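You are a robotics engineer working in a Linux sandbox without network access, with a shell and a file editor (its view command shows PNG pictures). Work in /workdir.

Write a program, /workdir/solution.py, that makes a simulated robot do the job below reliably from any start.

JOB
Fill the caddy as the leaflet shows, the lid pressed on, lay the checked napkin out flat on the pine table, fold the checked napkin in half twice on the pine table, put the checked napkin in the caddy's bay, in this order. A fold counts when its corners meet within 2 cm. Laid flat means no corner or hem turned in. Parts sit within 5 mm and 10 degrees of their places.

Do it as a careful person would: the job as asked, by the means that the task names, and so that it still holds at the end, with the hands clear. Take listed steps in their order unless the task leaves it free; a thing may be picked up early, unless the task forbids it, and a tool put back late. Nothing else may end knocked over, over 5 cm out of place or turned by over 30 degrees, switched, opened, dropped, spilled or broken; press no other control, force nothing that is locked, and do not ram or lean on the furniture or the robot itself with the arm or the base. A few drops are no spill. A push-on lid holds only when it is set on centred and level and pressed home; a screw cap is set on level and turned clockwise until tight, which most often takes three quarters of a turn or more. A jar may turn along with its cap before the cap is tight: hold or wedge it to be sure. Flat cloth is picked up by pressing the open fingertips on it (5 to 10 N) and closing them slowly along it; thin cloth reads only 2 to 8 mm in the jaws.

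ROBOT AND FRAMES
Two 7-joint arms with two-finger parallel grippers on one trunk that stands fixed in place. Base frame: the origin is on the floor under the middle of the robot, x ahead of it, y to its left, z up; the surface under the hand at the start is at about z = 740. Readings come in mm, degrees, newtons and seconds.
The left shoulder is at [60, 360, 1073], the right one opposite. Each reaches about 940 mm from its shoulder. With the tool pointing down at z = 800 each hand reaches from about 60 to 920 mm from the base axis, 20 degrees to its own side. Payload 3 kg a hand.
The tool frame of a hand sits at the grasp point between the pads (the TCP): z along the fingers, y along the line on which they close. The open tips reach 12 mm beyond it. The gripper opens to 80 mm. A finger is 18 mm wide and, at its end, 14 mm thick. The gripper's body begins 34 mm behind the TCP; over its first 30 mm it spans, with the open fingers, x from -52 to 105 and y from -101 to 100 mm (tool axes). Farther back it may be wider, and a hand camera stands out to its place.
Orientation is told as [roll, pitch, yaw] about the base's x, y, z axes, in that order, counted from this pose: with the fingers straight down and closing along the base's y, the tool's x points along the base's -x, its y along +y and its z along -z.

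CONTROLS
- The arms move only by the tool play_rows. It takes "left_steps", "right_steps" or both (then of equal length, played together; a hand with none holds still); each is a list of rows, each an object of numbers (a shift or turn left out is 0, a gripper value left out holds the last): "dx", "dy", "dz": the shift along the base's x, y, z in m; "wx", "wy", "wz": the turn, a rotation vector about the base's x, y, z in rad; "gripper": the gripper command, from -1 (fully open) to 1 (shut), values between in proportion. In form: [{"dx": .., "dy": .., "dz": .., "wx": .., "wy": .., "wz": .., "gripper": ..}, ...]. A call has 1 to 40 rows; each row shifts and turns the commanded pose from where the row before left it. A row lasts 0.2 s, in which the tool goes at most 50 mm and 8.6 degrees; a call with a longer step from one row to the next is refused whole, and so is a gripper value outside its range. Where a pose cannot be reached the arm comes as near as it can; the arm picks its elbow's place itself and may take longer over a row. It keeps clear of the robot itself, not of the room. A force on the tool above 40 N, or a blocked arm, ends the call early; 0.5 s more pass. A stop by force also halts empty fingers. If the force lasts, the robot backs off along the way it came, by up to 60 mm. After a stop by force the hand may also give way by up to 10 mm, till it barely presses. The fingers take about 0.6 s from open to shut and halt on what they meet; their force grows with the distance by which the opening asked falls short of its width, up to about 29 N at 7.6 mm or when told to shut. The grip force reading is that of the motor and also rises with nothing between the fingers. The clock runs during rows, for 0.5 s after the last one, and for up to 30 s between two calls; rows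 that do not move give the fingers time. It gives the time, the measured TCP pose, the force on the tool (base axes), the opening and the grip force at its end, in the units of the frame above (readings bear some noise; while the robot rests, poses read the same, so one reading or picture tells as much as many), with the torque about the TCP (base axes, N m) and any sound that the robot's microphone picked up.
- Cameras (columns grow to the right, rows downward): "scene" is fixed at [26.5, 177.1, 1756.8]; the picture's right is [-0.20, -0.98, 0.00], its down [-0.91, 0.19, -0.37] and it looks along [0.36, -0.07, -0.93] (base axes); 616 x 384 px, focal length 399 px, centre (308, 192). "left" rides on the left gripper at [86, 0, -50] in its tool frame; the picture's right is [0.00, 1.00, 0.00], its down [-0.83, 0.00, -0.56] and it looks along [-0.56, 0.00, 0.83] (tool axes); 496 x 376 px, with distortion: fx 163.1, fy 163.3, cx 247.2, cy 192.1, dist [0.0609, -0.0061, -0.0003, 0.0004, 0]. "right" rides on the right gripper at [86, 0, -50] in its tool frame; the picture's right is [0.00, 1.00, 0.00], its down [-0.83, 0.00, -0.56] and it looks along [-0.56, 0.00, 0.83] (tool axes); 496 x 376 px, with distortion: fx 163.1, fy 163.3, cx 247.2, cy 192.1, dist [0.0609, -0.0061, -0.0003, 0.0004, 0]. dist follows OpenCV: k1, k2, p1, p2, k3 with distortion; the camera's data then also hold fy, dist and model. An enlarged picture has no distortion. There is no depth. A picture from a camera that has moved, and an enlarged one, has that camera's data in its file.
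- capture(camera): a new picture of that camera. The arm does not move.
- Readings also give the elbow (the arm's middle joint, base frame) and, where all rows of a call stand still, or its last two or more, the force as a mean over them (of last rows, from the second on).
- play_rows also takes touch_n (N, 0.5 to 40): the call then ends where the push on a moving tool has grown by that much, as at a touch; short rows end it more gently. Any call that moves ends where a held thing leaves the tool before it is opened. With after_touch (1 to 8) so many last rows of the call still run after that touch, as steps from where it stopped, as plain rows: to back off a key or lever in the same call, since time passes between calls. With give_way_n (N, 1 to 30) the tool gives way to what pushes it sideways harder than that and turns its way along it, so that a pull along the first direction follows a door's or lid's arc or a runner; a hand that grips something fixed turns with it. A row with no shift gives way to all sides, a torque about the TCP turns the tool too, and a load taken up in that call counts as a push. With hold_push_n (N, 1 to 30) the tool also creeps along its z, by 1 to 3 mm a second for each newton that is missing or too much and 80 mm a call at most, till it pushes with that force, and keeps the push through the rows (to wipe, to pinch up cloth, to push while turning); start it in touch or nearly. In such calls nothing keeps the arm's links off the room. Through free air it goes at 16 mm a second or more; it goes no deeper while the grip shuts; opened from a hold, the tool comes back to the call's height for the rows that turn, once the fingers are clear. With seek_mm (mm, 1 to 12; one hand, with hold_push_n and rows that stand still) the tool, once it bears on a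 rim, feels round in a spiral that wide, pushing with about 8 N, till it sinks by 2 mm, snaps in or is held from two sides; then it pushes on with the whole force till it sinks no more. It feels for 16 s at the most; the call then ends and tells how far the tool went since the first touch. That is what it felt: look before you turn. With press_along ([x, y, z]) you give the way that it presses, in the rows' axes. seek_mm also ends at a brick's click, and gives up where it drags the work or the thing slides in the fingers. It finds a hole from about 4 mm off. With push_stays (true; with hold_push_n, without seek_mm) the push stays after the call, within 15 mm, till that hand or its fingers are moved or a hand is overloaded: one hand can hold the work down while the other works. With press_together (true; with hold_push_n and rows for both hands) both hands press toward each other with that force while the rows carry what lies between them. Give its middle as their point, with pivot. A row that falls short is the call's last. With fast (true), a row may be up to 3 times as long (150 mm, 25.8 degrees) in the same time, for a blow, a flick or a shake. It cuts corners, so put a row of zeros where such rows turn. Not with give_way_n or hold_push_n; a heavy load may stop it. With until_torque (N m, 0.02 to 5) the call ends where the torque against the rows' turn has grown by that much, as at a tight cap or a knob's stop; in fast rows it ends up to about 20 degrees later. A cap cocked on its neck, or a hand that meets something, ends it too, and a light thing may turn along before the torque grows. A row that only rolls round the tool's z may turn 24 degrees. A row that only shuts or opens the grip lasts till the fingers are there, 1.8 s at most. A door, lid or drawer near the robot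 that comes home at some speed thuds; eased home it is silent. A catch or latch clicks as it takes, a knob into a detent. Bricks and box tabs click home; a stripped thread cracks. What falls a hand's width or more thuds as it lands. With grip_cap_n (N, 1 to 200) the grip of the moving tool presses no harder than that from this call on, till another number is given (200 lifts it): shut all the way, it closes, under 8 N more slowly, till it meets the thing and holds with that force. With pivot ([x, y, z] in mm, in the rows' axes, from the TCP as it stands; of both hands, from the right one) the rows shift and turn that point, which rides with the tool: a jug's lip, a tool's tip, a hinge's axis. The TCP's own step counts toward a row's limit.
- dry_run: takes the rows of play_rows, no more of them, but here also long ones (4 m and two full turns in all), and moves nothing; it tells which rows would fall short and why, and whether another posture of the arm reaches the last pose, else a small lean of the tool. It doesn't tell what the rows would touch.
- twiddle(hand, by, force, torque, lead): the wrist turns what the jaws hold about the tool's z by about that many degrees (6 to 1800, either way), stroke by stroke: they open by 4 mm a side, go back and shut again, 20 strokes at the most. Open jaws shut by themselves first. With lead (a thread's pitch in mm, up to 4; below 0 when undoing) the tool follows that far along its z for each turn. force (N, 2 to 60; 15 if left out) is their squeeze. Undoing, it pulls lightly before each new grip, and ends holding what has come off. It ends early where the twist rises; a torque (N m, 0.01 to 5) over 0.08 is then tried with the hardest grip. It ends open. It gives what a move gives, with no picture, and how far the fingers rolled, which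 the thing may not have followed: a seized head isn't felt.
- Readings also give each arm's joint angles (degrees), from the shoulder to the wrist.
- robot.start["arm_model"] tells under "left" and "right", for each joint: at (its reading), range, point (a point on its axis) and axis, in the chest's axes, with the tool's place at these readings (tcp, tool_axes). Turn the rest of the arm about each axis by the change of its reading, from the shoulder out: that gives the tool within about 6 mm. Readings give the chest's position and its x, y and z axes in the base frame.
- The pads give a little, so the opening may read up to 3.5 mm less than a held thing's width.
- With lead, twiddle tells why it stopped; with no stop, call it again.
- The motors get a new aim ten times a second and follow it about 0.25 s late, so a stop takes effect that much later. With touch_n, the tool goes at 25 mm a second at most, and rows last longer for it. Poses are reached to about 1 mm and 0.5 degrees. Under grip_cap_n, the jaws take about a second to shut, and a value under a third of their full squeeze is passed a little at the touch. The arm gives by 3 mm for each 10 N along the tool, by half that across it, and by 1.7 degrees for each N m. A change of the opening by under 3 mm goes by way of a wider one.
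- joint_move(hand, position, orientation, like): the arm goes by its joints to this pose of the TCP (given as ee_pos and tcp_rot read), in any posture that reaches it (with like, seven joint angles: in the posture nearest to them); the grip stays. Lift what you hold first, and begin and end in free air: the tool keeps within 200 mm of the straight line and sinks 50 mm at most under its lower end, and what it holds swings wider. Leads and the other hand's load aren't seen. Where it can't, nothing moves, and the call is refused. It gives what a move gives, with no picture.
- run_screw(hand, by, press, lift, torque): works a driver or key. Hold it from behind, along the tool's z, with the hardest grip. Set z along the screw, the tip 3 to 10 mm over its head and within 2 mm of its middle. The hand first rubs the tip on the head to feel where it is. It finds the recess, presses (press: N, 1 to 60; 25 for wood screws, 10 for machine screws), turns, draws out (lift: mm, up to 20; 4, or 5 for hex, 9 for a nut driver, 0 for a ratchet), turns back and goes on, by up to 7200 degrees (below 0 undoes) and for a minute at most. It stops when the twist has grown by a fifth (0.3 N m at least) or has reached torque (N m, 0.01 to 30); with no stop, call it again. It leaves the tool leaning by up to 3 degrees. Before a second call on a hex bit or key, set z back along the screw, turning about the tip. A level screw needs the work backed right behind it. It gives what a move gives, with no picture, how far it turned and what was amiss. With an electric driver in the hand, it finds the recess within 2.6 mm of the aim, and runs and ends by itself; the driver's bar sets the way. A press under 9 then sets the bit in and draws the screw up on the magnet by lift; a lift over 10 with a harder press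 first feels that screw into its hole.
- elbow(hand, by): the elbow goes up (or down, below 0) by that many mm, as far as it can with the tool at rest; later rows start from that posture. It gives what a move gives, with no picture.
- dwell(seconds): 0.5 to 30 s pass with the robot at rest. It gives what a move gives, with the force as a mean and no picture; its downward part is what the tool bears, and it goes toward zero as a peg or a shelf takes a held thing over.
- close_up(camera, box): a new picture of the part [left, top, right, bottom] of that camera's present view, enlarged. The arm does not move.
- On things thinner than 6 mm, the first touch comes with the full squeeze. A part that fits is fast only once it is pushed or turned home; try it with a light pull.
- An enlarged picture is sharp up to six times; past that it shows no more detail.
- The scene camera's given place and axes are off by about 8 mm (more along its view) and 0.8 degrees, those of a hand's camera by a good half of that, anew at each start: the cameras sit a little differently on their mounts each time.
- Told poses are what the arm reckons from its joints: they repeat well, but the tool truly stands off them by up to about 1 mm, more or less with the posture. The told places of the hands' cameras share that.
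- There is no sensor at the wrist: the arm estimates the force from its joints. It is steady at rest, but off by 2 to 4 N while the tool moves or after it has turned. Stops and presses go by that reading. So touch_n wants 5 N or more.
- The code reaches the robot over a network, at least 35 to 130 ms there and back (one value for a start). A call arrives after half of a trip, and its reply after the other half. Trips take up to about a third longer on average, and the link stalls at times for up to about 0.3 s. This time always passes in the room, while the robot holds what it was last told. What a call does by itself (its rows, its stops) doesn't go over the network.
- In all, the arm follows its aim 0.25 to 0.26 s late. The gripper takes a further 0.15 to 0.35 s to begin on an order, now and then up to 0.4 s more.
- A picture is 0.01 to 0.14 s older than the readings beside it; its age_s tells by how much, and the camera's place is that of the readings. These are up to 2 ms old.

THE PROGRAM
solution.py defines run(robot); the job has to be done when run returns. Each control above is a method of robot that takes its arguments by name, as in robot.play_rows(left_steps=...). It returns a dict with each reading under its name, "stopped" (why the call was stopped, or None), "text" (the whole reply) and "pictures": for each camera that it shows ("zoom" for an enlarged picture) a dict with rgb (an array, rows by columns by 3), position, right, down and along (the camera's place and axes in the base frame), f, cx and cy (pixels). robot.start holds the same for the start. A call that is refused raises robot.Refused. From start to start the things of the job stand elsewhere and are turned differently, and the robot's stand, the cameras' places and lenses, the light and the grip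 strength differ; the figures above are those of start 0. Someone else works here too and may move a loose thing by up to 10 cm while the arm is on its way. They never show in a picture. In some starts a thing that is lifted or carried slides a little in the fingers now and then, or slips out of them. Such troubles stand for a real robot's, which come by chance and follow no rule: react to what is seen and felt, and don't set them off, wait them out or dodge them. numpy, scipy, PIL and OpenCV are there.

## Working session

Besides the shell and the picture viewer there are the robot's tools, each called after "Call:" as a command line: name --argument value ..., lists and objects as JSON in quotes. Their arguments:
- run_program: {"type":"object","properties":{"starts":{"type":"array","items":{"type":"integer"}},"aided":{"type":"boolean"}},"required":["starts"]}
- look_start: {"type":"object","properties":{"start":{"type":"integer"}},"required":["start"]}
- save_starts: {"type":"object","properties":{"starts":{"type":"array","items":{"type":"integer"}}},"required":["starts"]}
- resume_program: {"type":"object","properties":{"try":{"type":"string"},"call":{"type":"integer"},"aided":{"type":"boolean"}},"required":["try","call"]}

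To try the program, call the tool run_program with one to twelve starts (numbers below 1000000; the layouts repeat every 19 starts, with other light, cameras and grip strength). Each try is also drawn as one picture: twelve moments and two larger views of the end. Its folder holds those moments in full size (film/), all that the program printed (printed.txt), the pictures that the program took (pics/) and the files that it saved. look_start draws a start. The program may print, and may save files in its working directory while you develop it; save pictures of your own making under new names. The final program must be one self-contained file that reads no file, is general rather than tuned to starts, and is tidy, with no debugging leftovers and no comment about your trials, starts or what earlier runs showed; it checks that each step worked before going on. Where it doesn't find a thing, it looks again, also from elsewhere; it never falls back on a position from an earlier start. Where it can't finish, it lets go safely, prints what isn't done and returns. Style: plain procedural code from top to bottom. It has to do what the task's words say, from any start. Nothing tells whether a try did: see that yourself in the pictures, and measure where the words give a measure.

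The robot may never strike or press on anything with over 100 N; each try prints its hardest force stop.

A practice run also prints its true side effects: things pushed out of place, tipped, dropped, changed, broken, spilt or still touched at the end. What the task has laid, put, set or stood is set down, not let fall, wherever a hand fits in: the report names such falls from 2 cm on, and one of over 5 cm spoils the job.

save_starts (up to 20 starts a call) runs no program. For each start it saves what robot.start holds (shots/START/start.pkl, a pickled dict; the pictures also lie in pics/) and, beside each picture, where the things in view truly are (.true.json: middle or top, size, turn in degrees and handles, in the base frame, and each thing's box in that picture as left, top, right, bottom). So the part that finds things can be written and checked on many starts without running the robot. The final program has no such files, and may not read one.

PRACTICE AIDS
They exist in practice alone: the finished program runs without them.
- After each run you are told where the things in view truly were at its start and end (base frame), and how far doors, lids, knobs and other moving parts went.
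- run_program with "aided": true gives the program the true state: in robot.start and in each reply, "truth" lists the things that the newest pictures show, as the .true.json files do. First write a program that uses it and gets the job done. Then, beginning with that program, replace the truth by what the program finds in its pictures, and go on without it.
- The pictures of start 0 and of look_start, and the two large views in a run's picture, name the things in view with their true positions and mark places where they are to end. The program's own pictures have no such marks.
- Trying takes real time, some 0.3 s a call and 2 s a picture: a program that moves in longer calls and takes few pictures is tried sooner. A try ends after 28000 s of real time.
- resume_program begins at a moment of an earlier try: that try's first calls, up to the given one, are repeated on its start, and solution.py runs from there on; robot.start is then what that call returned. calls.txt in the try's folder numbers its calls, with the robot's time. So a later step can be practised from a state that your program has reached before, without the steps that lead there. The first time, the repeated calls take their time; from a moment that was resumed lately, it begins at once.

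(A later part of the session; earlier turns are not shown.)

View /workdir/v/a.png

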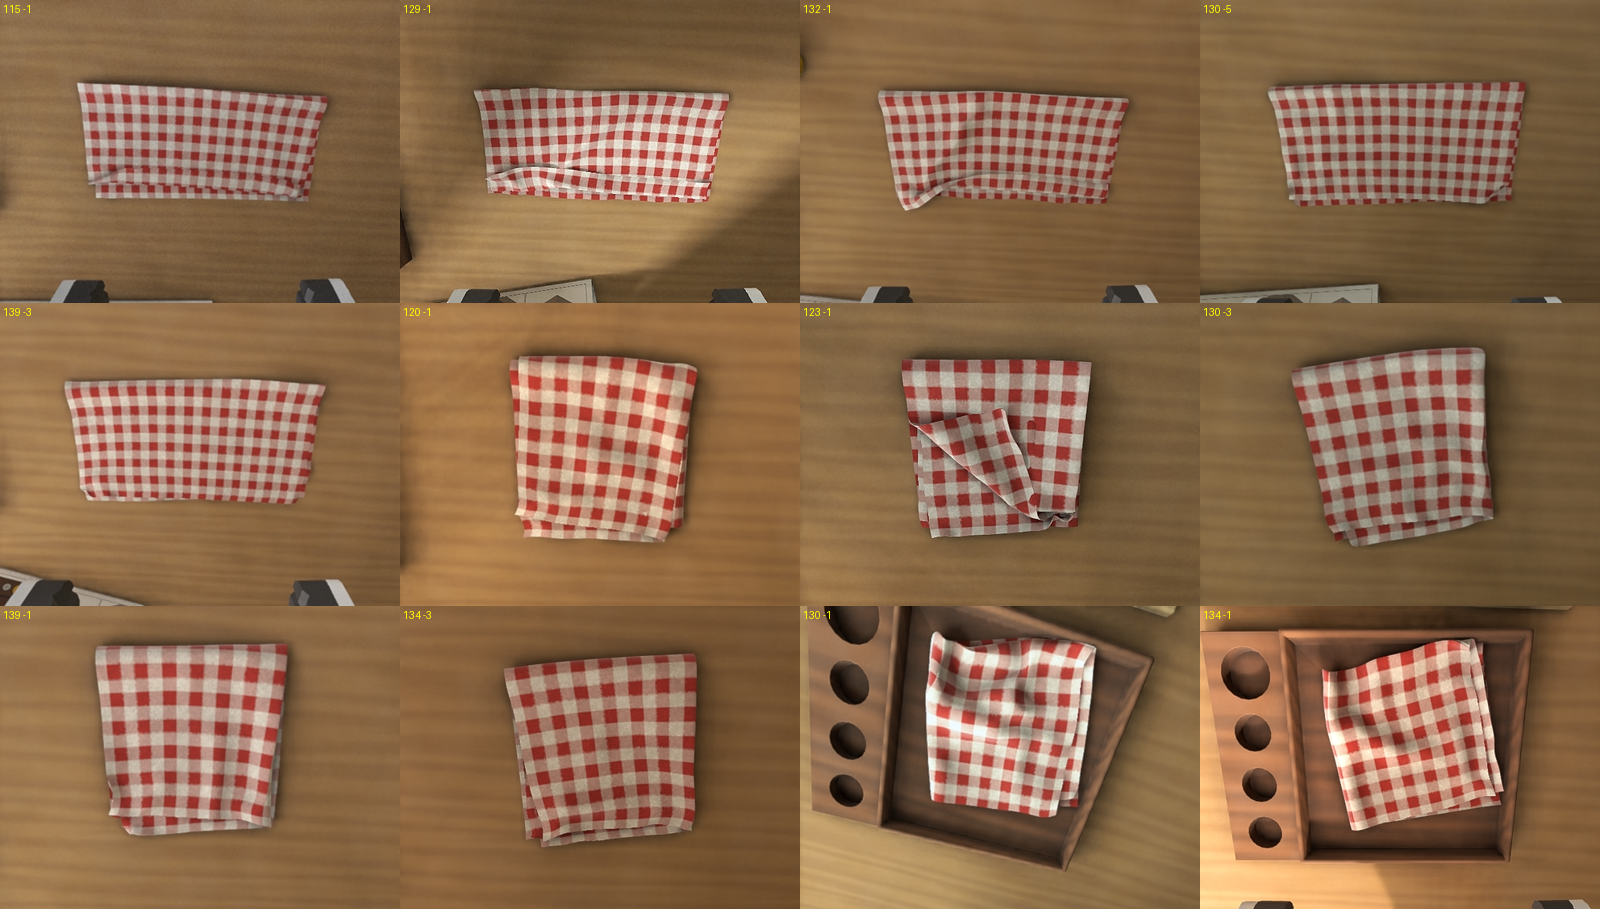

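```bash
cd /workdir; ls; wc -l f/*; cat mk.sh; cat x15.py; cat rs.py
```

```text
b.sh
cl.sh
cnt
dev.py
e1.py
e2.py
e3.py
ed.py
ev.py
f
fh.py
flat.py
fs.py
hm.py
hp.py
ids.py
kin.py
lg.sh
looks.py
m.py
mk.sh
mm.py
pics
pk.py
pp.py
ps.py
rs.py
runs
sh.sh
sheet.py
shots
solution.py
src
start0
t1.py
t10.py
t11.py
t12.py
t13.py
t14.py
t15.py
t16.py
t17.py
t18.py
t19.py
t2.py
t20.py
t21.py
t22.py
t23.py
t24.py
t25.py
t3.py
t4.py
t5.py
t6.py
t7.py
t8.py
t9.py
util.py
v
wv.py
x1.py
x10.py
x11.py
x12.py
x13.py
x14.py
x15.py
x2.py
x3.py
x4.py
x5.py
x6.py
x7.py
x8.py
x9.py
   22 f/05_debug.py
   56 f/10_base.py
  157 f/20_motion.py
  115 f/30_cam.py
   97 f/40_caddy_vis.py
  191 f/50_parts_vis.py
  414 f/60_fill.py
  141 f/70_cloth_vis.py
  623 f/80_napkin.py
    6 f/85_begin.py
   35 f/90_main.py
 1857 total
#!/bin/bash
# mk.sh [main file] : dev build;  mk.sh final : without the #D lines
cd /workdir
if [ "$1" = final ]; then cat f/[1-9]*.py | grep -v '#D$' > solution.py
else cat f/10_base.py f/05_debug.py f/[2-8]*.py ${1:-f/90_main.py} > solution.py; fi
python3 -c "import solution" && wc -l solution.py; date
def experiment(robot):
    begin(robot)
    T = {t['name']: t for t in robot.start['truth']}
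    state['truth'] = dict(T); state['limit'] = 330
    state['variant'] = variant()
    try:
        calibrate('right'); calibrate('left')
        top = max(t['centre'][1] for n, t in state['truth'].items() if ('shaker' in n and 'board' not in n or 'pot' in n))
        state['first caddy'] = np.array([0, top + 122 - 215, 0])
        state['near'] = state['caddy'][0] - 225
        log('FILLED', state['near'], work_corner())
        state['napkin'] = work_corner() + (150, 80)
        cloth = lay_flat()
        log('FLAT')
        cloth = fold_twice(cloth)
        if cloth and put_in_bay(cloth): log('DONE')
        else: log('GIVEUP check')
    except GiveUp as reason:
        log('GIVEUP', reason)
import pickle, os
V = {}
def restore_state(robot, path):
    state.update(pickle.load(open('/workdir/runs/' + path, 'rb'))['state']); state.update(robot=robot, reading=robot.start)
    for v in state.get('survey', []): v['colour'] = np.log(cv2.GaussianBlur(v['rgb'].astype(np.float32), (0, 0), 0.7) + 8)
def variant():
    for k in range(100):
        try: os.close(os.open('/workdir/cnt/%d' % k, os.O_CREAT | os.O_EXCL)); return k
        except FileExistsError: pass
def run(robot):
    try: experiment(robot)
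    except Exception:
        import traceback; log('CRASH', traceback.format_exc()); print('CRASH', traceback.format_exc()[-200:])
```

```bash
cd /workdir; cat f/80_napkin.py
```

```text
# ---------------------------------------------------------------- handling cloth

PRESS_HEIGHT = TABLE + 10
PUSH = 6.0
LAYER = 3.0
SWING = 15.0
SHEET, STRIP, PACKET = (NAPKIN, NAPKIN), (NAPKIN, NAPKIN / 2), (NAPKIN / 2, NAPKIN / 2)


def look_at_napkin(layers=1):
    """The map of the whole napkin, from above the place where it should be or else from places round it."""
    if state['reading']['t'] > state.get('limit', 900) and layers == 1: raise GiveUp('dev limit')  #D
    make_room_for('left')
    middle, partial = state['napkin'], None
    searches = [middle + way for way in ((0, 250), (150, 0), (0, -250))]
    for _ in range(5):
        travel('left', *viewpoint('left', at_height(middle + [30, 0], TABLE), 0, 375, 10), 80)
        cloth = napkin_map(wide_view('left'), middle, 300)
        if cloth and cloth['free'].all():
            radius = np.linalg.norm(cloth['outline'] - cloth['middle'], axis=1).max()
            view = close_view('left', at_height(cloth['middle'], TABLE), 0.9 * radius + 20)
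            closer = napkin_map(view, cloth['middle'], int(radius) + 60, LAYER * (layers - 1))
            keep('look', views=[view], middle=cloth['middle']); cloth_log('look')  #D
            state['napkin'] = cloth['middle']
            return closer if closer and closer['free'].all() else cloth
        log('not whole', cloth and cloth['middle'])  #D
        partial = cloth or partial
        if cloth is None and not searches:
            break
        middle = cloth['middle'] if cloth else searches.pop(0)
    if partial is None:
        raise GiveUp('the napkin was not found')
    state['napkin'] = partial['middle']
    return partial


def corner_closely(hand, corner):
    """The corner as the hand's camera sees it now in an enlarged picture; as before if it sees no cloth."""
    view = close_view(hand, at_height(corner['tip'] + 15 * toward(corner['inward']), TABLE), 55)
    cloth = napkin_map(view, corner['tip'], 90)
    if cloth is None:
        return corner
    fits = [fit_corner(cloth, corner['tip'], corner['inward'])]
    fits += [fit for fit in outline_corners(cloth) if np.linalg.norm(fit['tip'] - corner['tip']) < 20]
    return max(fits, key=lambda fit: fit['score'])


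def lies_still(hand, cloth, point, radius, slack):
    """Whether the hand's camera sees the napkin's outline round this point where it was."""
    view = wide_view(hand) if radius > 100 else close_view(hand, at_height(point, TABLE), radius + 25)
    now = napkin_map(view, point, radius + 40)
    edge = [] if now is None else now['outline'][now['free'] & (np.linalg.norm(now['outline'] - point, axis=1) < radius)]
    log('   still', hand, len(edge), len(edge) and np.percentile(off_outline(cloth, edge), [50, 70, 88]))  #D
    return len(edge) > 30 and np.percentile(off_outline(cloth, edge), 70 if radius < 100 else 88) < slack


def hover(grips, gap=80):
    """Bring the hands over their points; grips maps hands to (point, orientation).

    A point close to the shoulder is neared low and from farther out, so that the upper arm keeps leaning forward."""
    for hand, (point, turned) in grips.items():
        close = max(0, 420 - np.linalg.norm(point - SHOULDER[hand]))
        if not travel(hand, at_height(point + close * toward(bearing(hand, point)), TABLE + 80), turned, gap, clear=TABLE + 120):
            return False
        if close and not persist([{hand: (at_height(point, TABLE + 80 - min(close / 6, 15)),)}]):
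            return False
    return True


def press_depth(hand):
    """How far below the touch the hand aims so as to press on cloth; less near the shoulder, where the arm is stiff."""
    return np.interp(np.linalg.norm(position(hand)[:2] - SHOULDER[hand]), (300, 480), (1.3, 2.4))


def settle(aims):
    """Shift the heights at which the hands aim till each presses lightly on the cloth; gives the new heights."""
    for _ in range(4):
        if state['reading']['stopped']:
            aims = {hand: position(hand)[2] for hand in aims}
        changes = {hand: position(hand)[2] - press_depth(hand) - aims[hand] for hand in aims}
        log('   press', *changes.values())  #D
        if all(-0.4 < change < 0.8 for change in changes.values()):
            break
        call('play_rows', **{hand + '_steps': [row(changes[hand] * UP)] + [row()] * 3 for hand in aims})
        aims = {hand: aims[hand] + changes[hand] for hand in aims}
    return aims


def lower_to_cloth(grips, gap):
    return persist([{hand: (at_height(point, TABLE + height), turned, gap) for hand, (point, turned) in grips.items()}
                    for height in (45, 24, 24, 24, 24)], step=20)


def press_on(grips, gap):
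    """Set the fingertips down on the cloth; gives the heights at which the hands then aim, or None."""
    if not lower_to_cloth(grips, gap):
        return None
    aims = {hand: PRESS_HEIGHT + 3 - press_depth(hand) for hand in grips}
    go([{hand: (at_height(point, aims[hand]),) for hand, (point, _) in grips.items()}] + [dict.fromkeys(grips, ())] * 3, step=3)
    aims = settle(aims)
    return aims if max(aims.values()) < PRESS_HEIGHT + 20 else None


def bear_down(hands):
    """Let the hands sink along their fingers till each presses lightly."""
    call('play_rows', **{hand + '_steps': [row()] * 8 for hand in hands}, hold_push_n=PUSH)


def shutting(hand, creep):
    """Rows that shut the fingers slowly while the hand shifts by so much for every 4 mm."""
    gap = opening(hand)
    return [row(at_height(creep, 0), gap=width) for width in [*np.linspace(gap, 0, int(gap / 4 + 0.5) + 1)[1:], 0]]


def pinch_flat(grips, gap, creep):
    """Pinch with the fingertips flat on the cloth, all hands together."""
    aims = press_on(grips, gap)
    for _ in range(8) if aims else ():
        widest = max(grips, key=opening)
        if not call('play_rows', **{hand + '_steps': shutting(widest, creep[hand]) for hand in grips})['stopped']:
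            break
        aims = settle(aims)


def pinch_edgewise(hand, point, turned, gap, creep):
    """Pinch with the edges of the fingertips, while the arm keeps up the push by itself."""
    if lower_to_cloth({hand: (point, turned)}, gap):
        go([{hand: (at_height(point, PRESS_HEIGHT + 7),)}, {hand: ()}, {hand: ()}], step=3)
        bear_down([hand])
        for _ in range(3):
            if not call('play_rows', **{hand + '_steps': shutting(hand, creep)}, hold_push_n=PUSH)['stopped']:
                break


def eased(grips):
    """The same grips, but with the left hand leaning if it has room and is close to its shoulder.

    There the arm is so stiff that flat fingertips chatter on the table and lose the cloth."""
    point, turned = grips['left']
    if np.linalg.norm(point - SHOULDER['left']) > 385 or 'right' in grips and np.linalg.norm(point - grips['right'][0]) < 220:
        return grips
    leaning = turn(turned[:, 1], 20) @ turned
    return dict(grips, left=(point - 12 * leaning[:2, 2], leaning))


def pinch(grips, gap, creep=None):
    """Press the open fingertips on the cloth, shut them slowly and lift a little; tells whether all hold cloth.

    With creep, each hand shifts as it shuts, so that its leading finger draws nothing back."""
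    creep = creep or dict.fromkeys(grips, (0, 0))
    flat = {hand: (point, turned) for hand, (point, turned) in grips.items() if turned[2, 0] < 0.2}
    if flat:
        pinch_flat(flat, gap, creep)
    for hand in grips.keys() - flat.keys():
        pinch_edgewise(hand, *grips[hand], gap, creep[hand])
    set_gap(grips, 0)
    go([{hand: (at_height(position(hand), max(PRESS_HEIGHT + 20, position(hand)[2] + 13)),) for hand in grips}], step=10)
    log('pinch', *[opening(hand) for hand in grips], 'flat' if 'left' in flat else 'edge', int(np.linalg.norm(grips['left'][0] - SHOULDER['left'])))  #D
    return holds_cloth(grips)


def holds_cloth(hands):
    return all(0.9 < opening(hand) < 16 for hand in hands)


def withdraw(hands):
    for _ in range(3):
        if go([{hand: (position(hand) + 20 * UP,) for hand in hands},
               {hand: (at_height(position(hand), max(position(hand)[2] + 20, TABLE + 110)),) for hand in hands}], step=20):
            break


def release(hands, gap=24):
    set_gap(hands, gap)
    withdraw(hands)


def drag(start, end):
    """Press the shut fingertips of the left hand on the cloth and draw it along."""
    nearest = min(np.linalg.norm(point - SHOULDER['left']) for point in np.linspace(start, end, 5))
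    turned = tool(bearing('left', start), np.clip((320 - nearest) / 4, 0, 20))
    tips = 12 * turned[:2, 2]
    if hover({'left': (start - tips, turned)}, 0) and lower_to_cloth({'left': (start - tips, turned)}, 0):
        move('left', at_height(start - tips, PRESS_HEIGHT + 7), step=3)
        bear_down(['left'])
        for _ in range(3):
            move('left', at_height(end - tips, position('left')[2]), step=12, hold_push_n=PUSH)
            if not state['reading']['stopped']:
                break
    withdraw(['left'])


def smooth(tip, inward, start, layers=1):
    """Stroke the shut fingertips of the left hand outward over a corner, just above the cloth, and press its tip down."""
    height, way = PRESS_HEIGHT + 3 + LAYER * layers, toward(inward)
    if hover({'left': (tip + start * way, tool(wrap(inward + 60, 180) - 60))}, 0):
        go([{'left': (at_height(tip + start * way, height + 1),)}, {'left': (at_height(tip + 8 * way, height),)}], step=12)
        move('left', at_height(position('left'), PRESS_HEIGHT + 1), step=3)
    withdraw(['left'])


def corner_grips(pair):
    return eased({hand: (corner['tip'] + 14 * toward(corner['inward']), tool(corner['inward'])) for hand, corner in pair.items()})


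def take_corners(cloth, pair):
    """Pinch a corner across its tip with each hand, each after a last look; tells whether both are held."""
    seen = {}
    for hand, corner in pair.items():
        if not hover({hand: (corner['tip'], corner_grips(pair)[hand][1])}) or not lies_still(hand, cloth, corner['tip'], 55, 24):
            return False
        closer = corner_closely(hand, corner) if corner['score'] > 0.6 else corner
        seen[hand] = closer if closer['score'] > 0.6 else corner
    return pinch(corner_grips(seen), 42)


def corner_by_hems(hand, tip, ways):
    """Where the hand's camera sees the two edges meet that leave a corner near this point in these directions."""
    view = close_view(hand, at_height(tip + 15 * ways.sum(0), TABLE), 75)
    cloth = napkin_map(view, tip, 110)
    keep('hems', views=[view], middle=tip, tip=tip, ways=ways); was = tip  #D
    for (way, other), reach in zip([ways, ways[::-1]] * 3, (45, 45, 25, 25, 12, 12)) if cloth else ():
        across, along = np.array([way, other]) @ (cloth['outline'][cloth['free']] - tip).T
        edge = across[(np.abs(across) < reach) & (np.abs(along - 32) < 20)]
        if len(edge) > 20:
            tip = tip + np.median(edge) * way
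    log('hems', hand, tip, ways @ (tip - was))  #D
    return tip


def edge_grips(edges, bite):
    """Grips with the outer finger on the table; edges maps hands to (point, inward direction, yaw).

    A hand at the end of its reach leans outward, about the line on which its fingers close."""
    grips = {}
    for hand, (point, inward, yaw) in edges.items():
        lean = np.clip((np.linalg.norm(point - SHOULDER[hand]) - 775) / 2.5, 0, 15)
        turned = turn(at_height(toward(heading(inward) + 90), 0), -2) @ tool(yaw, -lean)
        grips[hand] = (point + (bite / 2 - 6) * inward - 12 * turned[:2, 2], turned)
    return eased(grips)


def hover_at_edges(cloth, edges, bite, radius):
    """Bring the hands over the edges; tells whether the napkin still lies there."""
    return hover(edge_grips(edges, bite)) and all(lies_still(hand, cloth, edges[hand][0], radius, 14) for hand in edges)


def pinch_edges(edges, bite, pace=1.9):
    return pinch(edge_grips(edges, bite), bite + 12, creep={hand: pace * edges[hand][1] for hand in edges})


# ---------------------------------------------------------------- laying the napkin out

def work_corner():
    """Where the napkin's near right corner is to lie: on the table, in reach and clear of the caddy."""
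    y = max(state['caddy'][1] + 215, state['first caddy'][1] + 215, *(seat(name)[1] + 140 for name in PARTS))
    inner_reach = np.sqrt(max(0, 335 ** 2 - (y + NAPKIN - 10 - SHOULDER['left'][1]) ** 2))
    return np.array([max(state['near'] + 10, SHOULDER['left'][0] + inner_reach), y])


def near_left_end(cloth):
    return cloth['outline'][np.argmax(cloth['outline'] @ toward(135))]


def stand_in(cloth, tip, inward):
    """A point of the outline that is to be taken like a corner."""
    close = cloth['outline'][np.linalg.norm(cloth['outline'] - tip, axis=1) < 45]
    inside = unit(close.mean(0) - tip + 0.05 * (cloth['middle'] - tip))
    return {'tip': tip + 18 * inside - 14 * toward(inward), 'edge': tip, 'inward': inward, 'score': 0.0, 'dyed': (2, 2)}


def hem_end(cloth, corner, sense, corners):
    """The other end of the hem that leaves this corner, counterclockwise if sense is 1.

    Also gives how sure that end is, and how straight the hem."""
    points = np.roll(cloth['outline'], -np.argmin(off_points(cloth['outline'], corner['tip'])), 0)
    points = np.concatenate([points[:1], points[1:][::sense][7::8]])
    walked = np.cumsum(np.linalg.norm(np.diff(points, axis=0, prepend=points[:1]), axis=1))
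    chords, ends = off_points(points, corner['tip']), []
    for other in corners:
        at, way = np.argmin(off_points(points, other['tip'])), heading(other['tip'] - corner['tip'])
        first, second = (corner, other)[::sense]
        slants = wrap(corner['inward'] - way - 25 * sense), wrap(other['inward'] - way - 155 * sense)
        if abs(walked[at] - NAPKIN) < 45 and tuple(second['dyed']) == (first['dyed'][1], 1 - first['dyed'][0]) and np.abs(slants).max() < 60:
            ends.append((other, other['score'] - abs(walked[at] - NAPKIN) / 200, chords[at] / walked[at]))
    at = np.argmax((chords - 0.7 * np.maximum(0, walked - NAPKIN + 20)) * (np.abs(walked - NAPKIN + 40) < 55))
    straight = chords[at] / max(walked[at], 1)
    passed = any(off_points(points[4:max(4, at - 4)], other['tip']).min(initial=99) < 12 for other in corners if other['score'] > 0.7)
    ends.append((stand_in(cloth, points[at], heading(corner['tip'] - points[at]) - 30 * sense),
                 0.3 * straight * (1 + straight ** 8) * (1 - 0.8 * passed), straight))
    return max(ends, key=lambda end: end[1])


def hem_pairs(cloth, corners):
    """Hems that could be taken by their ends, the best first: (merit, where the hem lies, its ends by hand).

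    A near hem can be taken as it is, a far one if it is straight; for any other the napkin has to be turned."""
    pairs = []
    for corner in corners + [stand_in(cloth, near_left_end(cloth), -50)]:
        for sense in (1, -1):
            other, sure, straight = hem_end(cloth, corner, sense, corners)
            first, second = (corner, other)[::sense]
< truncated lines 303-339 >
..., work + (340, 480), 10.0).reshape(-1, 2)
            costs = off_points(spots, tips[hand]) + 9 * np.maximum(0, np.abs(off_points(spots, SHOULDER[hand]) - 545) - 220)
            costs += 9 * np.maximum(0, 330 - off_points(spots, SHOULDER[other])) + 5 * blocked * np.maximum(0, 60 - (spots - tips[hand])[:, 1])
            if hand == 'left':
                costs += 5 * np.maximum(0, 280 - off_points(spots, tips[other])) + 5 * np.maximum(0, 220 - (spots - tips[other])[:, 1])
            start = pair[hand]['tip'] + 24 * toward(pair[hand]['inward'])
            log('drag', hand, tips[hand], spots[np.argmin(costs)], blocked)  #D
            drag(start, start + spots[np.argmin(costs)] - tips[hand])
            return True
    return False


def turn_hem_near(cloth, pair):
    """Turn the napkin under the left hand's open fingertips, so that this hem comes to lie toward the robot."""
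    angle = np.clip(wrap(90 - heading(pair['left']['tip'] - pair['right']['tip'])), -120, 120)
    grips, place = {'left': (cloth['middle'], tool(-30 - angle / 2))}, work_corner() + NAPKIN / 2 + 20
    if hover(grips) and press_on(grips, 80):
        move('left', at_height(place, position('left')[2]), tool(-30 + angle / 2), step=8, spin=4)
        state['napkin'] = place
    withdraw(grips)


def lift_and_spread(cloth, pair, far):
    """Take a hem by its ends, across their tips or else by scooping, and spread the napkin; tells whether that was done."""
    scoop, edges = far or crowded(corner_grips(pair)), hem_edges(pair, far)
    if bring_in_reach(pair, edge_grips(edges, 22) if scoop else corner_grips(pair), far):
        return False
    if hover_at_edges(cloth, edges, 22, 50) and pinch_edges(edges, 22) if scoop else take_corners(cloth, pair):
        spread(scoop)
        return True
    release(HANDS)
    return False


def spread(scooped):
    """Lift the napkin by the held ends of a hem, draw that straight, and lay the napkin down from far to near."""
    work = work_corner()

    def both(x, z, half, tilt=0):
        return {hand: (np.array([work[0] + x, work[1] + NAPKIN / 2 + SIDE[hand] * half, z]),
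                       turn((0, 1, 0), -tilt) @ tool(-SIDE[hand] * (90 if scooped else 45))) for hand in HANDS}

    half = min(135, np.linalg.norm(position('left') - position('right')) / 2)
    go([{hand: (position(hand) + 60 * UP,) for hand in HANDS}, both(230, 1095, half, 25)], step=30)
    if holds_cloth(HANDS):
        call('play_rows', **{hand + '_steps': [row([0, 3 * SIDE[hand], 0])] * int((160 - half) / 3) for hand in HANDS}, touch_n=6)
        half = (position('left')[1] - position('right')[1]) / 2 - 1.5
    log('half', half, holds_cloth(HANDS))  #D
    landing = [both(335, 1075, half, 30), both(200, 905, half, 25), both(80, 790, half),
               both(26, TABLE + 24, half, -15) if scooped else both(10, TABLE + 16, half)]
    if not go(landing, step=25):
        go(landing[-1:], step=25)
    set_gap(HANDS, 20 if scooped else 24)
    if scooped:
        go([both(-15, TABLE + 23, half, -15)], step=12)
    withdraw(HANDS)
    state['napkin'] = work + NAPKIN / 2


def hang_out(point):
    """Pinch the top layer here, lift it till the napkin hangs free, and trail it out over the table."""
    work, grips = work_corner(), eased({'left': (point, tool(bearing('left', point)))})
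    if hover(grips) and pinch(grips, 42):
        go([{'left': (at_height(point, TABLE + 200),)}, {'left': (at_height(work + (230, 110), TABLE + 440), tool(-40))},
            {'left': (at_height(work + (260, 50), TABLE + 400),)}, {'left': (at_height(work + (130, 260), TABLE + 110),)},
            {'left': (at_height(work + (40, 390), TABLE + 18),)}], step=30)
        state['napkin'] = work + (150, 220)
    release(grips)


def has_shape(cloth, sides, slack, evenness=0.4):
    """Whether the napkin is a rectangle with these sides, the near one and the left one, and has a smooth top layer."""
    square = four_sides(cloth)
    log('QUAD', square.round(), side_lengths(square).round(), off_outline(cloth, square).round(), unevenness(cloth, square), cloth['share'], 'weave', weave_evenness(cloth, square) if side_lengths(square).max() < 500 else 0)  #D
    return (np.abs(side_lengths(square) - np.tile(sides, 2)).max() < slack and unevenness(cloth, square) < 0.7 * slack
            and abs(np.linalg.norm(square[0] - square[2]) - np.linalg.norm(square[1] - square[3])) < 2 * slack
            and weave_evenness(cloth, square) > evenness)


def true_corners(cloth):
    corners = [corner_closely('left', corner) for corner in outline_corners(cloth)[:5] if corner['score'] > 0.3]
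    log('corners', *['%d,%d>%d:%d/%d%d' % (*c['tip'], c['inward'], 100 * c['score'], *c['dyed']) for c in corners])  #D
    return [corner for corner in corners if corner['score'] > 0.55]


def lay_flat():
    """Spread the napkin and smooth its corners until it is seen to lie flat at the work place; gives its map."""
    spreads, idle, smoothed, chance = 0, 0, False, np.random.default_rng(1)
    for _ in range(36):
        cloth = look_at_napkin()
        square, corners = four_sides(cloth), true_corners(cloth)
        if cloth['share'] > 0.9 and np.linalg.norm(square[:2] - work_corner() - [[0, 0], [0, NAPKIN]], axis=1).max() < 45:
            scores = [max((corner['score'] for corner in corners if np.linalg.norm(corner['tip'] - tip) < 12), default=0) for tip in square]
            log('scores', np.array(scores))  #D
            if has_shape(cloth, SHEET, 14, 0.15) and min(scores) > (0.55 if smoothed else 0.84):
                return cloth
            if not smoothed and np.abs(side_lengths(square) - NAPKIN).max() < 16:
                for tip, score, missing in zip(square, scores, off_outline(cloth, square)):
                    if score <= 0.84:
                        smooth(tip, heading(cloth['middle'] - tip), 40 + 2 * missing)
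                smoothed = True
                continue
        pairs = hem_pairs(cloth, corners)
        log('pairs', *['%d%s:%d,%d-%d,%d' % (100 * m, f[0], *p['left']['tip'], *p['right']['tip']) for m, f, p in pairs[:4]])  #D
        if spreads > 1:
            refind_caddy('left')
        if not pairs or idle > 4 or spreads > (2 if cloth['share'] < 0.8 else 5):
            spots = 0.8 * cloth['outline'] + 0.2 * cloth['middle']
            hang_out(spots[np.argmax(spots @ toward(135) - 5 * np.maximum(0, 330 - off_points(spots, SHOULDER['left'])))])
            spreads, idle = 0, 0
            continue
        _, side, pair = max(pairs, key=lambda pair: pair[0] * chance.uniform(1, max(1, spreads, idle - 1)))
        idle += 1
        if side == 'other':
            turn_hem_near(cloth, pair)
        elif lift_and_spread(cloth, pair, side == 'far'):
            spreads, idle, smoothed = spreads + 1, 0, False
    raise GiveUp('the napkin does not lie flat')


# ---------------------------------------------------------------- folding and stowing

def lean_in_reach(hand, point, along, most):
    """How far the wrist can lean over this point in this direction; below 0 where it has to stay behind."""
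    return next((lean for lean in range(most, -22, -1)
                 if np.linalg.norm(point + 210 * np.sin(np.radians(lean)) * along - SHOULDER[hand]) < 788), -22)


def fold(cloth, layers):
    """Carry the near corners, so many layers thick, over onto the far ones; tells whether they were taken.

    The napkin is first drawn nearer, for reach. The fingers trail as they land, let go early and stroke the hem flat."""
    square = four_sides(cloth)
    near, far = {'left': square[1], 'right': square[0]}, {'left': square[2], 'right': square[3]}
    along = unit(sum(far.values()) - sum(near.values()))
    leftward, drawn = toward(heading(along) + 90), 70 * along
    bite, insets = (22, {'left': -11, 'right': 11}) if layers == 1 else (34, {'left': -18, 'right': 18})

    def edges():
        return {hand: (near[hand] + insets[hand] * leftward, along, heading(along) - 90 * SIDE[hand]) for hand in HANDS}

    def leg(share, height, most_lean=20, beyond=0):
        poses = {}
        for hand in HANDS:
            tips = starts[hand] + share * (ends[hand] - starts[hand]) + beyond * along
            lean = lean_in_reach(hand, tips, along, most_lean)
            turned = turn(at_height(leftward, 0), lean) @ tool(heading(along) - 90 * SIDE[hand])
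            poses[hand] = (at_height(tips - 12 * turned[:2, 2], TABLE + height), turned)
        return poses

    taken = hover_at_edges(cloth, edges(), bite, 50)
    if taken:
        near = {hand: corner_by_hems(hand, near[hand], np.array([along, -SIDE[hand] * leftward])) for hand in HANDS}
    if not taken or not pinch_edges(edges(), bite):
        release(HANDS)
        return False
    starts = {hand: near[hand] + insets[hand] * leftward + bite * along - drawn for hand in HANDS}
    ends = {hand: starts[hand] + (NAPKIN - 2 * bite) * along for hand in HANDS}
    persist([leg(0, 28)], step=12)
    peek('drawn')  #D
    persist([leg(0.1, 64), leg(0.4, 122), leg(0.65, 115), leg(0.87, 78)], step=20)
    far = {hand: corner_by_hems(hand, far[hand] - 0.9 * drawn, np.array([-along, -SIDE[hand] * leftward])) for hand in HANDS}
    cloth_log('aimed')  #D
    aside = np.mean([(far[hand] - near[hand]) @ leftward for hand in HANDS[layers - 1:]])
    ends = {hand: starts[hand] + ((far[hand] - starts[hand]) @ along - bite) * along + aside * leftward for hand in HANDS}
    persist([leg(1, 38)], step=15)
    peek('landed')  #D
    set_gap(HANDS, 24)
    go([leg(1, 28, 8, 25), leg(1, 22 + layers, -8, 0.75 * bite + 19)], step=12)
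    peek('stroked')  #D
    bear_down(HANDS)
    peek('pressed')  #D
    withdraw(HANDS)
    state['napkin'] = sum(far.values()) / 2 - NAPKIN / 4 * along
    return True


def slide_to(cloth, layers, facing, place, goal):
    """Slide the folded napkin under the left hand's open fingertips till its middle is at the place, and the side
    that faces about this way now faces the goal. It is turned first, well clear of the caddy. Gives its map."""
    for _ in range(4):
        square = four_sides(cloth)
        middle = square.mean(0)
        facing += wrap(heading(square[1] + square[2] - square[0] - square[3]) - facing, 90)
        if abs(goal - facing) < 7 and np.linalg.norm(middle - place) < 14:
            break
        grips = {'left': (middle, tool(facing - 90))}
        if hover(grips) and lies_still('left', cloth, middle, 200, 14) and press_on(grips, 80):
            turning = (max(state['near'] + 180, place[0] - 35), max(middle[1], place[1]))
            legs = [{'left': (at_height(point, position('left')[2]), tool(goal - 90))} for point in (turning, place)]
            go(legs if abs(goal - facing) > 20 else legs[1:], step=8, spin=3)
            facing, state['napkin'] = heading(orientation('left')[:, 1]), position('left')[:2]
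        withdraw(grips)
        cloth = look_at_napkin(layers)
    return cloth


def strip_place():
    """Where the middle of the once folded napkin is to lie, with its ends as the near and the far one."""
    y = work_corner()[1]
    inner_reach = np.sqrt(max(0, 303 ** 2 - (y + NAPKIN / 2 - 15 - SHOULDER['left'][1]) ** 2))
    return np.array([max(state['near'] + 10, SHOULDER['left'][0] + inner_reach - 10), y]) + (NAPKIN / 2, NAPKIN / 4)


def fold_twice(cloth):
    """Fold the flat napkin twice, looking at it after each step; gives its map, or None if a fold is not true."""
    for layers, before, after in ((1, SHEET, STRIP), (2, STRIP[::-1], PACKET)):
        for attempt in range(3):
            if layers == 2:
                cloth = slide_to(cloth, layers, 0 if attempt else 90, strip_place(), 0)
            if not has_shape(cloth, before, 17):
                return None
            if fold(cloth, layers):
                break
            cloth = look_at_napkin(layers)
        else:
            return None
        cloth = look_at_napkin(2 * layers)
        log('FOLDED', layers)  #D
        if not has_shape(cloth, after, 17):
            return None
    return cloth


def stow(cloth):
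    """Take the folded napkin by its back and draw it over the wall into the bay; tells whether it was taken.

    It is held close to the corner where both folds meet, for there its layers cannot shift. The hand turns against
    the swing that this one-sided pull gives it."""
    square = four_sides(cloth)
    start = square[0] + 22 * unit(square[3] - square[0])
    along, facing = unit(square[1] + square[2] - square[0] - square[3]), 90 + wrap(state['caddy'][2], 90)
    way = toward(facing)
    aim = from_frame(BAY, state['caddy']) + (NAPKIN / 4 - 22) * toward(facing + 90)
    level = tool(facing - 90 - SWING)
    leaning = turn(level[:, 0], 12) @ level
    edges = {'left': (start, along, heading(along) - 90)}
    taken = hover_at_edges(cloth, edges, 26, 120) and pinch_edges(edges, 26, 2.7)
    if taken:
        peek('taken')  #D
        go([{'left': (at_height(start - 10 * along, TABLE + 50),)}, {'left': (at_height(aim + 150 * way, TABLE + 62), level)},
            {'left': (at_height(aim + 60 * way, TABLE + 62), leaning)}, {'left': (at_height(aim - 25 * way, TABLE + 45),)},
            {'left': (at_height(aim - 58 * way, TABLE + 29),)}], step=15)
    release(['left'])
    return taken


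def look_in_bay():
    """The map of the cloth that lies in the bay and just round it, or None."""
    bay = at_height(from_frame(BAY, state['caddy']), WELL_FLOOR)
    travel('left', *viewpoint('left', bay, 0, 300, 5), 80)
    view = close_view('left', bay, 140)
    keep('bay', views=[view], middle=bay); cloth_log('bay')  #D
    return napkin_map(view, bay, 170, 6 + 3 * LAYER, in_bay=True)


def lies_in_bay():
    """Whether the napkin is seen folded and within the bay's walls."""
    cloth = look_in_bay()
    if cloth: log('in bay', np.abs(to_frame(cloth['outline'], state['caddy']) - BAY).max(), to_frame(cloth['middle'], state['caddy']) - BAY)  #D
    return cloth is not None and np.abs(to_frame(cloth['outline'], state['caddy']) - BAY).max() < 107 and has_shape(cloth, PACKET, 22, 0.1)


def unfold():
    """Lift the badly folded napkin by a far corner of its top layer, from the bay or the table, so that it falls open."""
    refind_caddy('left')
    cloth = look_in_bay()
    if cloth is None or cloth['share'] < 0.1:
        cloth = look_at_napkin()
    far = [corner for corner in outline_corners(cloth) if corner['tip'][0] > cloth['middle'][0]]
    hang_out(cloth['middle'] + (0.6 * (far[0]['tip'] - cloth['middle']) if far else 0))


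def put_in_bay(cloth):
    """Lay the folded napkin in the bay; tells whether it is seen to lie there."""
    for attempt in range(4):
        refind_caddy('left')
        place = np.array([from_frame(BAY, state['caddy'])[0], work_corner()[1] + 95])
        cloth = slide_to(cloth, 4, 90 if attempt else 0, place, 90)
        if not has_shape(cloth, PACKET, 17):
            break
        if stow(cloth):
            return lies_in_bay()
        cloth = look_at_napkin(4)
    return False
```

```bash
cd /workdir; sed -n 298,342p f/80_napkin.py; cat f/85_begin.py f/90_main.py f/05_debug.py
```

```text
    pairs = []
    for corner in corners + [stand_in(cloth, near_left_end(cloth), -50)]:
        for sense in (1, -1):
            other, sure, straight = hem_end(cloth, corner, sense, corners)
            first, second = (corner, other)[::sense]
            way = heading(second['tip'] - first['tip'])
            side = 'near' if -150 < way < -30 else 'far' if -15 < way < 135 and straight > 0.9 else 'other'
            if side != 'other' or min(corner['score'], other['score']) > 0.7:
                pair = dict(zip(HANDS, (second, first) if side == 'far' else (first, second)))
                beyond = sum(max(0, np.linalg.norm(pair[hand]['tip'] - SHOULDER[hand]) - 820) for hand in HANDS) * (side != 'other')
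                merit = max(corner['score'], 0.45) ** 2 * sure * {'near': 1, 'far': 1.5, 'other': 0.6}[side] / (1 + beyond / 60)
                pairs.append((merit, side, pair))
    return sorted(pairs, key=lambda pair: -pair[0])


def hem_edges(pair, far):
    """The edges at which the hands scoop up the ends of a hem."""
    ends, edges = {hand: pair[hand].get('edge', pair[hand]['tip']) for hand in HANDS}, {}
    for hand in HANDS:
        along = heading(ends['left'] - ends['right']) if far or 'edge' in pair[hand] else pair[hand]['inward'] + 90 + 45 * SIDE[hand]
        edges[hand] = (ends[hand] - 14 * SIDE[hand] * toward(along), toward(along + (90 if far else -90)), along - 90 - 90 * SIDE[hand])
    return edges


def hand_bodies(grips):
    return {hand: at_height(point, PRESS_HEIGHT + 4) + np.concatenate(hand_points(42)) @ turned.T for hand, (point, turned) in grips.items()}


def crowded(grips):
    """Whether the hands would be in each other's way."""
    bodies = hand_bodies(grips)
    return np.linalg.norm(bodies['left'][:, None] - bodies['right'], axis=-1).min() < 40 or (grips['left'][0] - grips['right'][0])[1] < 110


def bring_in_reach(pair, grips, far):
    """Drag one of the corners to where both hands can take them side by side; tells whether that was needed."""
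    work, tips, bodies = work_corner(), {hand: grips[hand][0] for hand in HANDS}, hand_bodies(grips)
    for hand, other in (('right', 'left'), ('left', 'right')):
        blocked = clearance(bodies[hand][bodies[hand][:, 2] > TABLE + 10]) < 2
        if (blocked or hand == 'left' and not far and crowded(grips) or tips[hand][0] < state['near'] - 30
                or np.linalg.norm(tips[hand] - SHOULDER[other]) < 280 or not 297 < np.linalg.norm(tips[hand] - SHOULDER[hand]) < (815 if far else 788)):
            spots = floor_grid((state['near'] + 45, work[1] - 20), work + (340, 480), 10.0).reshape(-1, 2)
            costs = off_points(spots, tips[hand]) + 9 * np.maximum(0, np.abs(off_points(spots, SHOULDER[hand]) - 545) - 220)
            costs += 9 * np.maximum(0, 330 - off_points(spots, SHOULDER[other])) + 5 * blocked * np.maximum(0, 60 - (spots - tips[hand])[:, 1])
            if hand == 'left':
def begin(robot):
    lenses = {hand: robot.start['pictures'][hand] for hand in HANDS}
    state.update(robot=robot, reading=robot.start, placed=[], loose={}, wood={}, mount={hand: np.zeros(6) for hand in HANDS},
                 lens={hand: (lens['f'], np.array([lens['cx'], lens['cy']])) for hand, lens in lenses.items()})


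def let_go_safely(hand):
    """Lower whatever the hand still holds until it touches, and open the hand."""
    if opening(hand) > 0.9 and state['reading'][hand + '_finger_force'] > 10:
        move(hand, at_height(position(hand), PRESS_HEIGHT + 8), touch_n=7)
        release([hand], min(80, opening(hand) + 20))


def run(robot):
    begin(robot)
    try:
        calibrate('right')
        calibrate('left')
        state['first caddy'] = state['caddy']
        fill_caddy()
        log('FILLED', state['near'], work_corner())  #D
        state['napkin'] = work_corner() + 150
        state['near'] = min(state['near'], look_at_napkin()['outline'][:, 0].min())
        for attempt in range(4):
            if attempt:
                unfold()
            cloth = lay_flat()
            log('FLAT')  #D
            cloth = fold_twice(cloth)
            if cloth and put_in_bay(cloth):
                break
        else:
            raise GiveUp('the napkin is not folded and in the bay')
        log('DONE')  #D
    except (GiveUp, robot.Refused) as reason:
        print('Not done:', reason)
        log('GIVEUP', reason)  #D
        for hand in HANDS:
            let_go_safely(hand)
    for hand in HANDS:
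        park(hand)
import time  #D
def log(*a):  #D
    with open('log.txt', 'a') as f: print('%6.1f' % state['reading']['t'], *[str(np.round(np.array(x, float), 2).tolist()).replace(' ', '') if isinstance(x, (np.ndarray, float, np.floating)) else x for x in a], file=f)  #D
def note(control, reply):  #D
    state['n'] = state.get('n', 0) + 1  #D
    if 'truth' in reply: state.setdefault('truth', {}).update({t['name']: t for t in reply['truth']})  #D
    if control == 'dry_run':  #D
        if any('fall short' in k for k in reply): log('   dry', reply['text'][:200].replace('\n', ' '))  #D
    elif 'left_ee_pos' in reply and control != 'close_up':  #D
        extra = {k: v for k, v in reply.items() if not k.startswith(('left_', 'right_', 'chest')) and 'joints allow' not in k and k not in ('t', 'text', 'pictures', 'truth', 'stopped')}  #D
        s = ' '.join('%s%s%s F%s g%s' % (h[0].upper(), reply[h + '_ee_pos'], reply[h + '_tcp_rot'], reply[h + '_contact_force'], '%s j%d,%d,%d' % (reply[h + '_finger_gap'], *reply[h + '_joint angles'][:3])) for h in ('left', 'right') if np.abs(np.subtract(state.get('was' + h, 0), reply[h + '_ee_pos'] + [reply[h + '_finger_gap']])).max() > 0.9)  #D
        for h in ('left', 'right'): state['was' + h] = reply[h + '_ee_pos'] + [reply[h + '_finger_gap']]  #D
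        log('   #%d' % state['n'], s.replace(', ', ','), (reply['stopped'] or '').split(';')[0].replace('stopped in ', '').replace('the force on the tool', 'force')[:90], extra or '', *[l for l in reply['text'].split('\n') if l.startswith('heard')])  #D
def keep(tag, **data):  #D
    import pickle; state['kept'] = state.get('kept', 0) + 1  #D
    def slim(x): return {k: slim(v) for k, v in x.items() if k != 'colour'} if isinstance(x, dict) else [slim(v) for v in x] if isinstance(x, list) else x  #D
    pickle.dump(slim(dict(data, state={k: v for k, v in state.items() if k not in ('robot', 'reading')})), open('k%02d_%s.pkl' % (state['kept'], tag), 'wb'))  #D
def cloth_log(tag):  #D
    n = state.get('truth', {}).get('checked napkin', {})  #D
    log('TRUE', tag, str(np.array(n.get('own_corners', [])).astype(int).tolist()).replace(', ', ','), n.get('lies_open'), n.get('top_z'))  #D
def peek(tag):  #D
    call('close_up', camera='left', box=[60, 60, 436, 345]); cloth_log(tag); log(opening('left'), opening('right'))  #D
```

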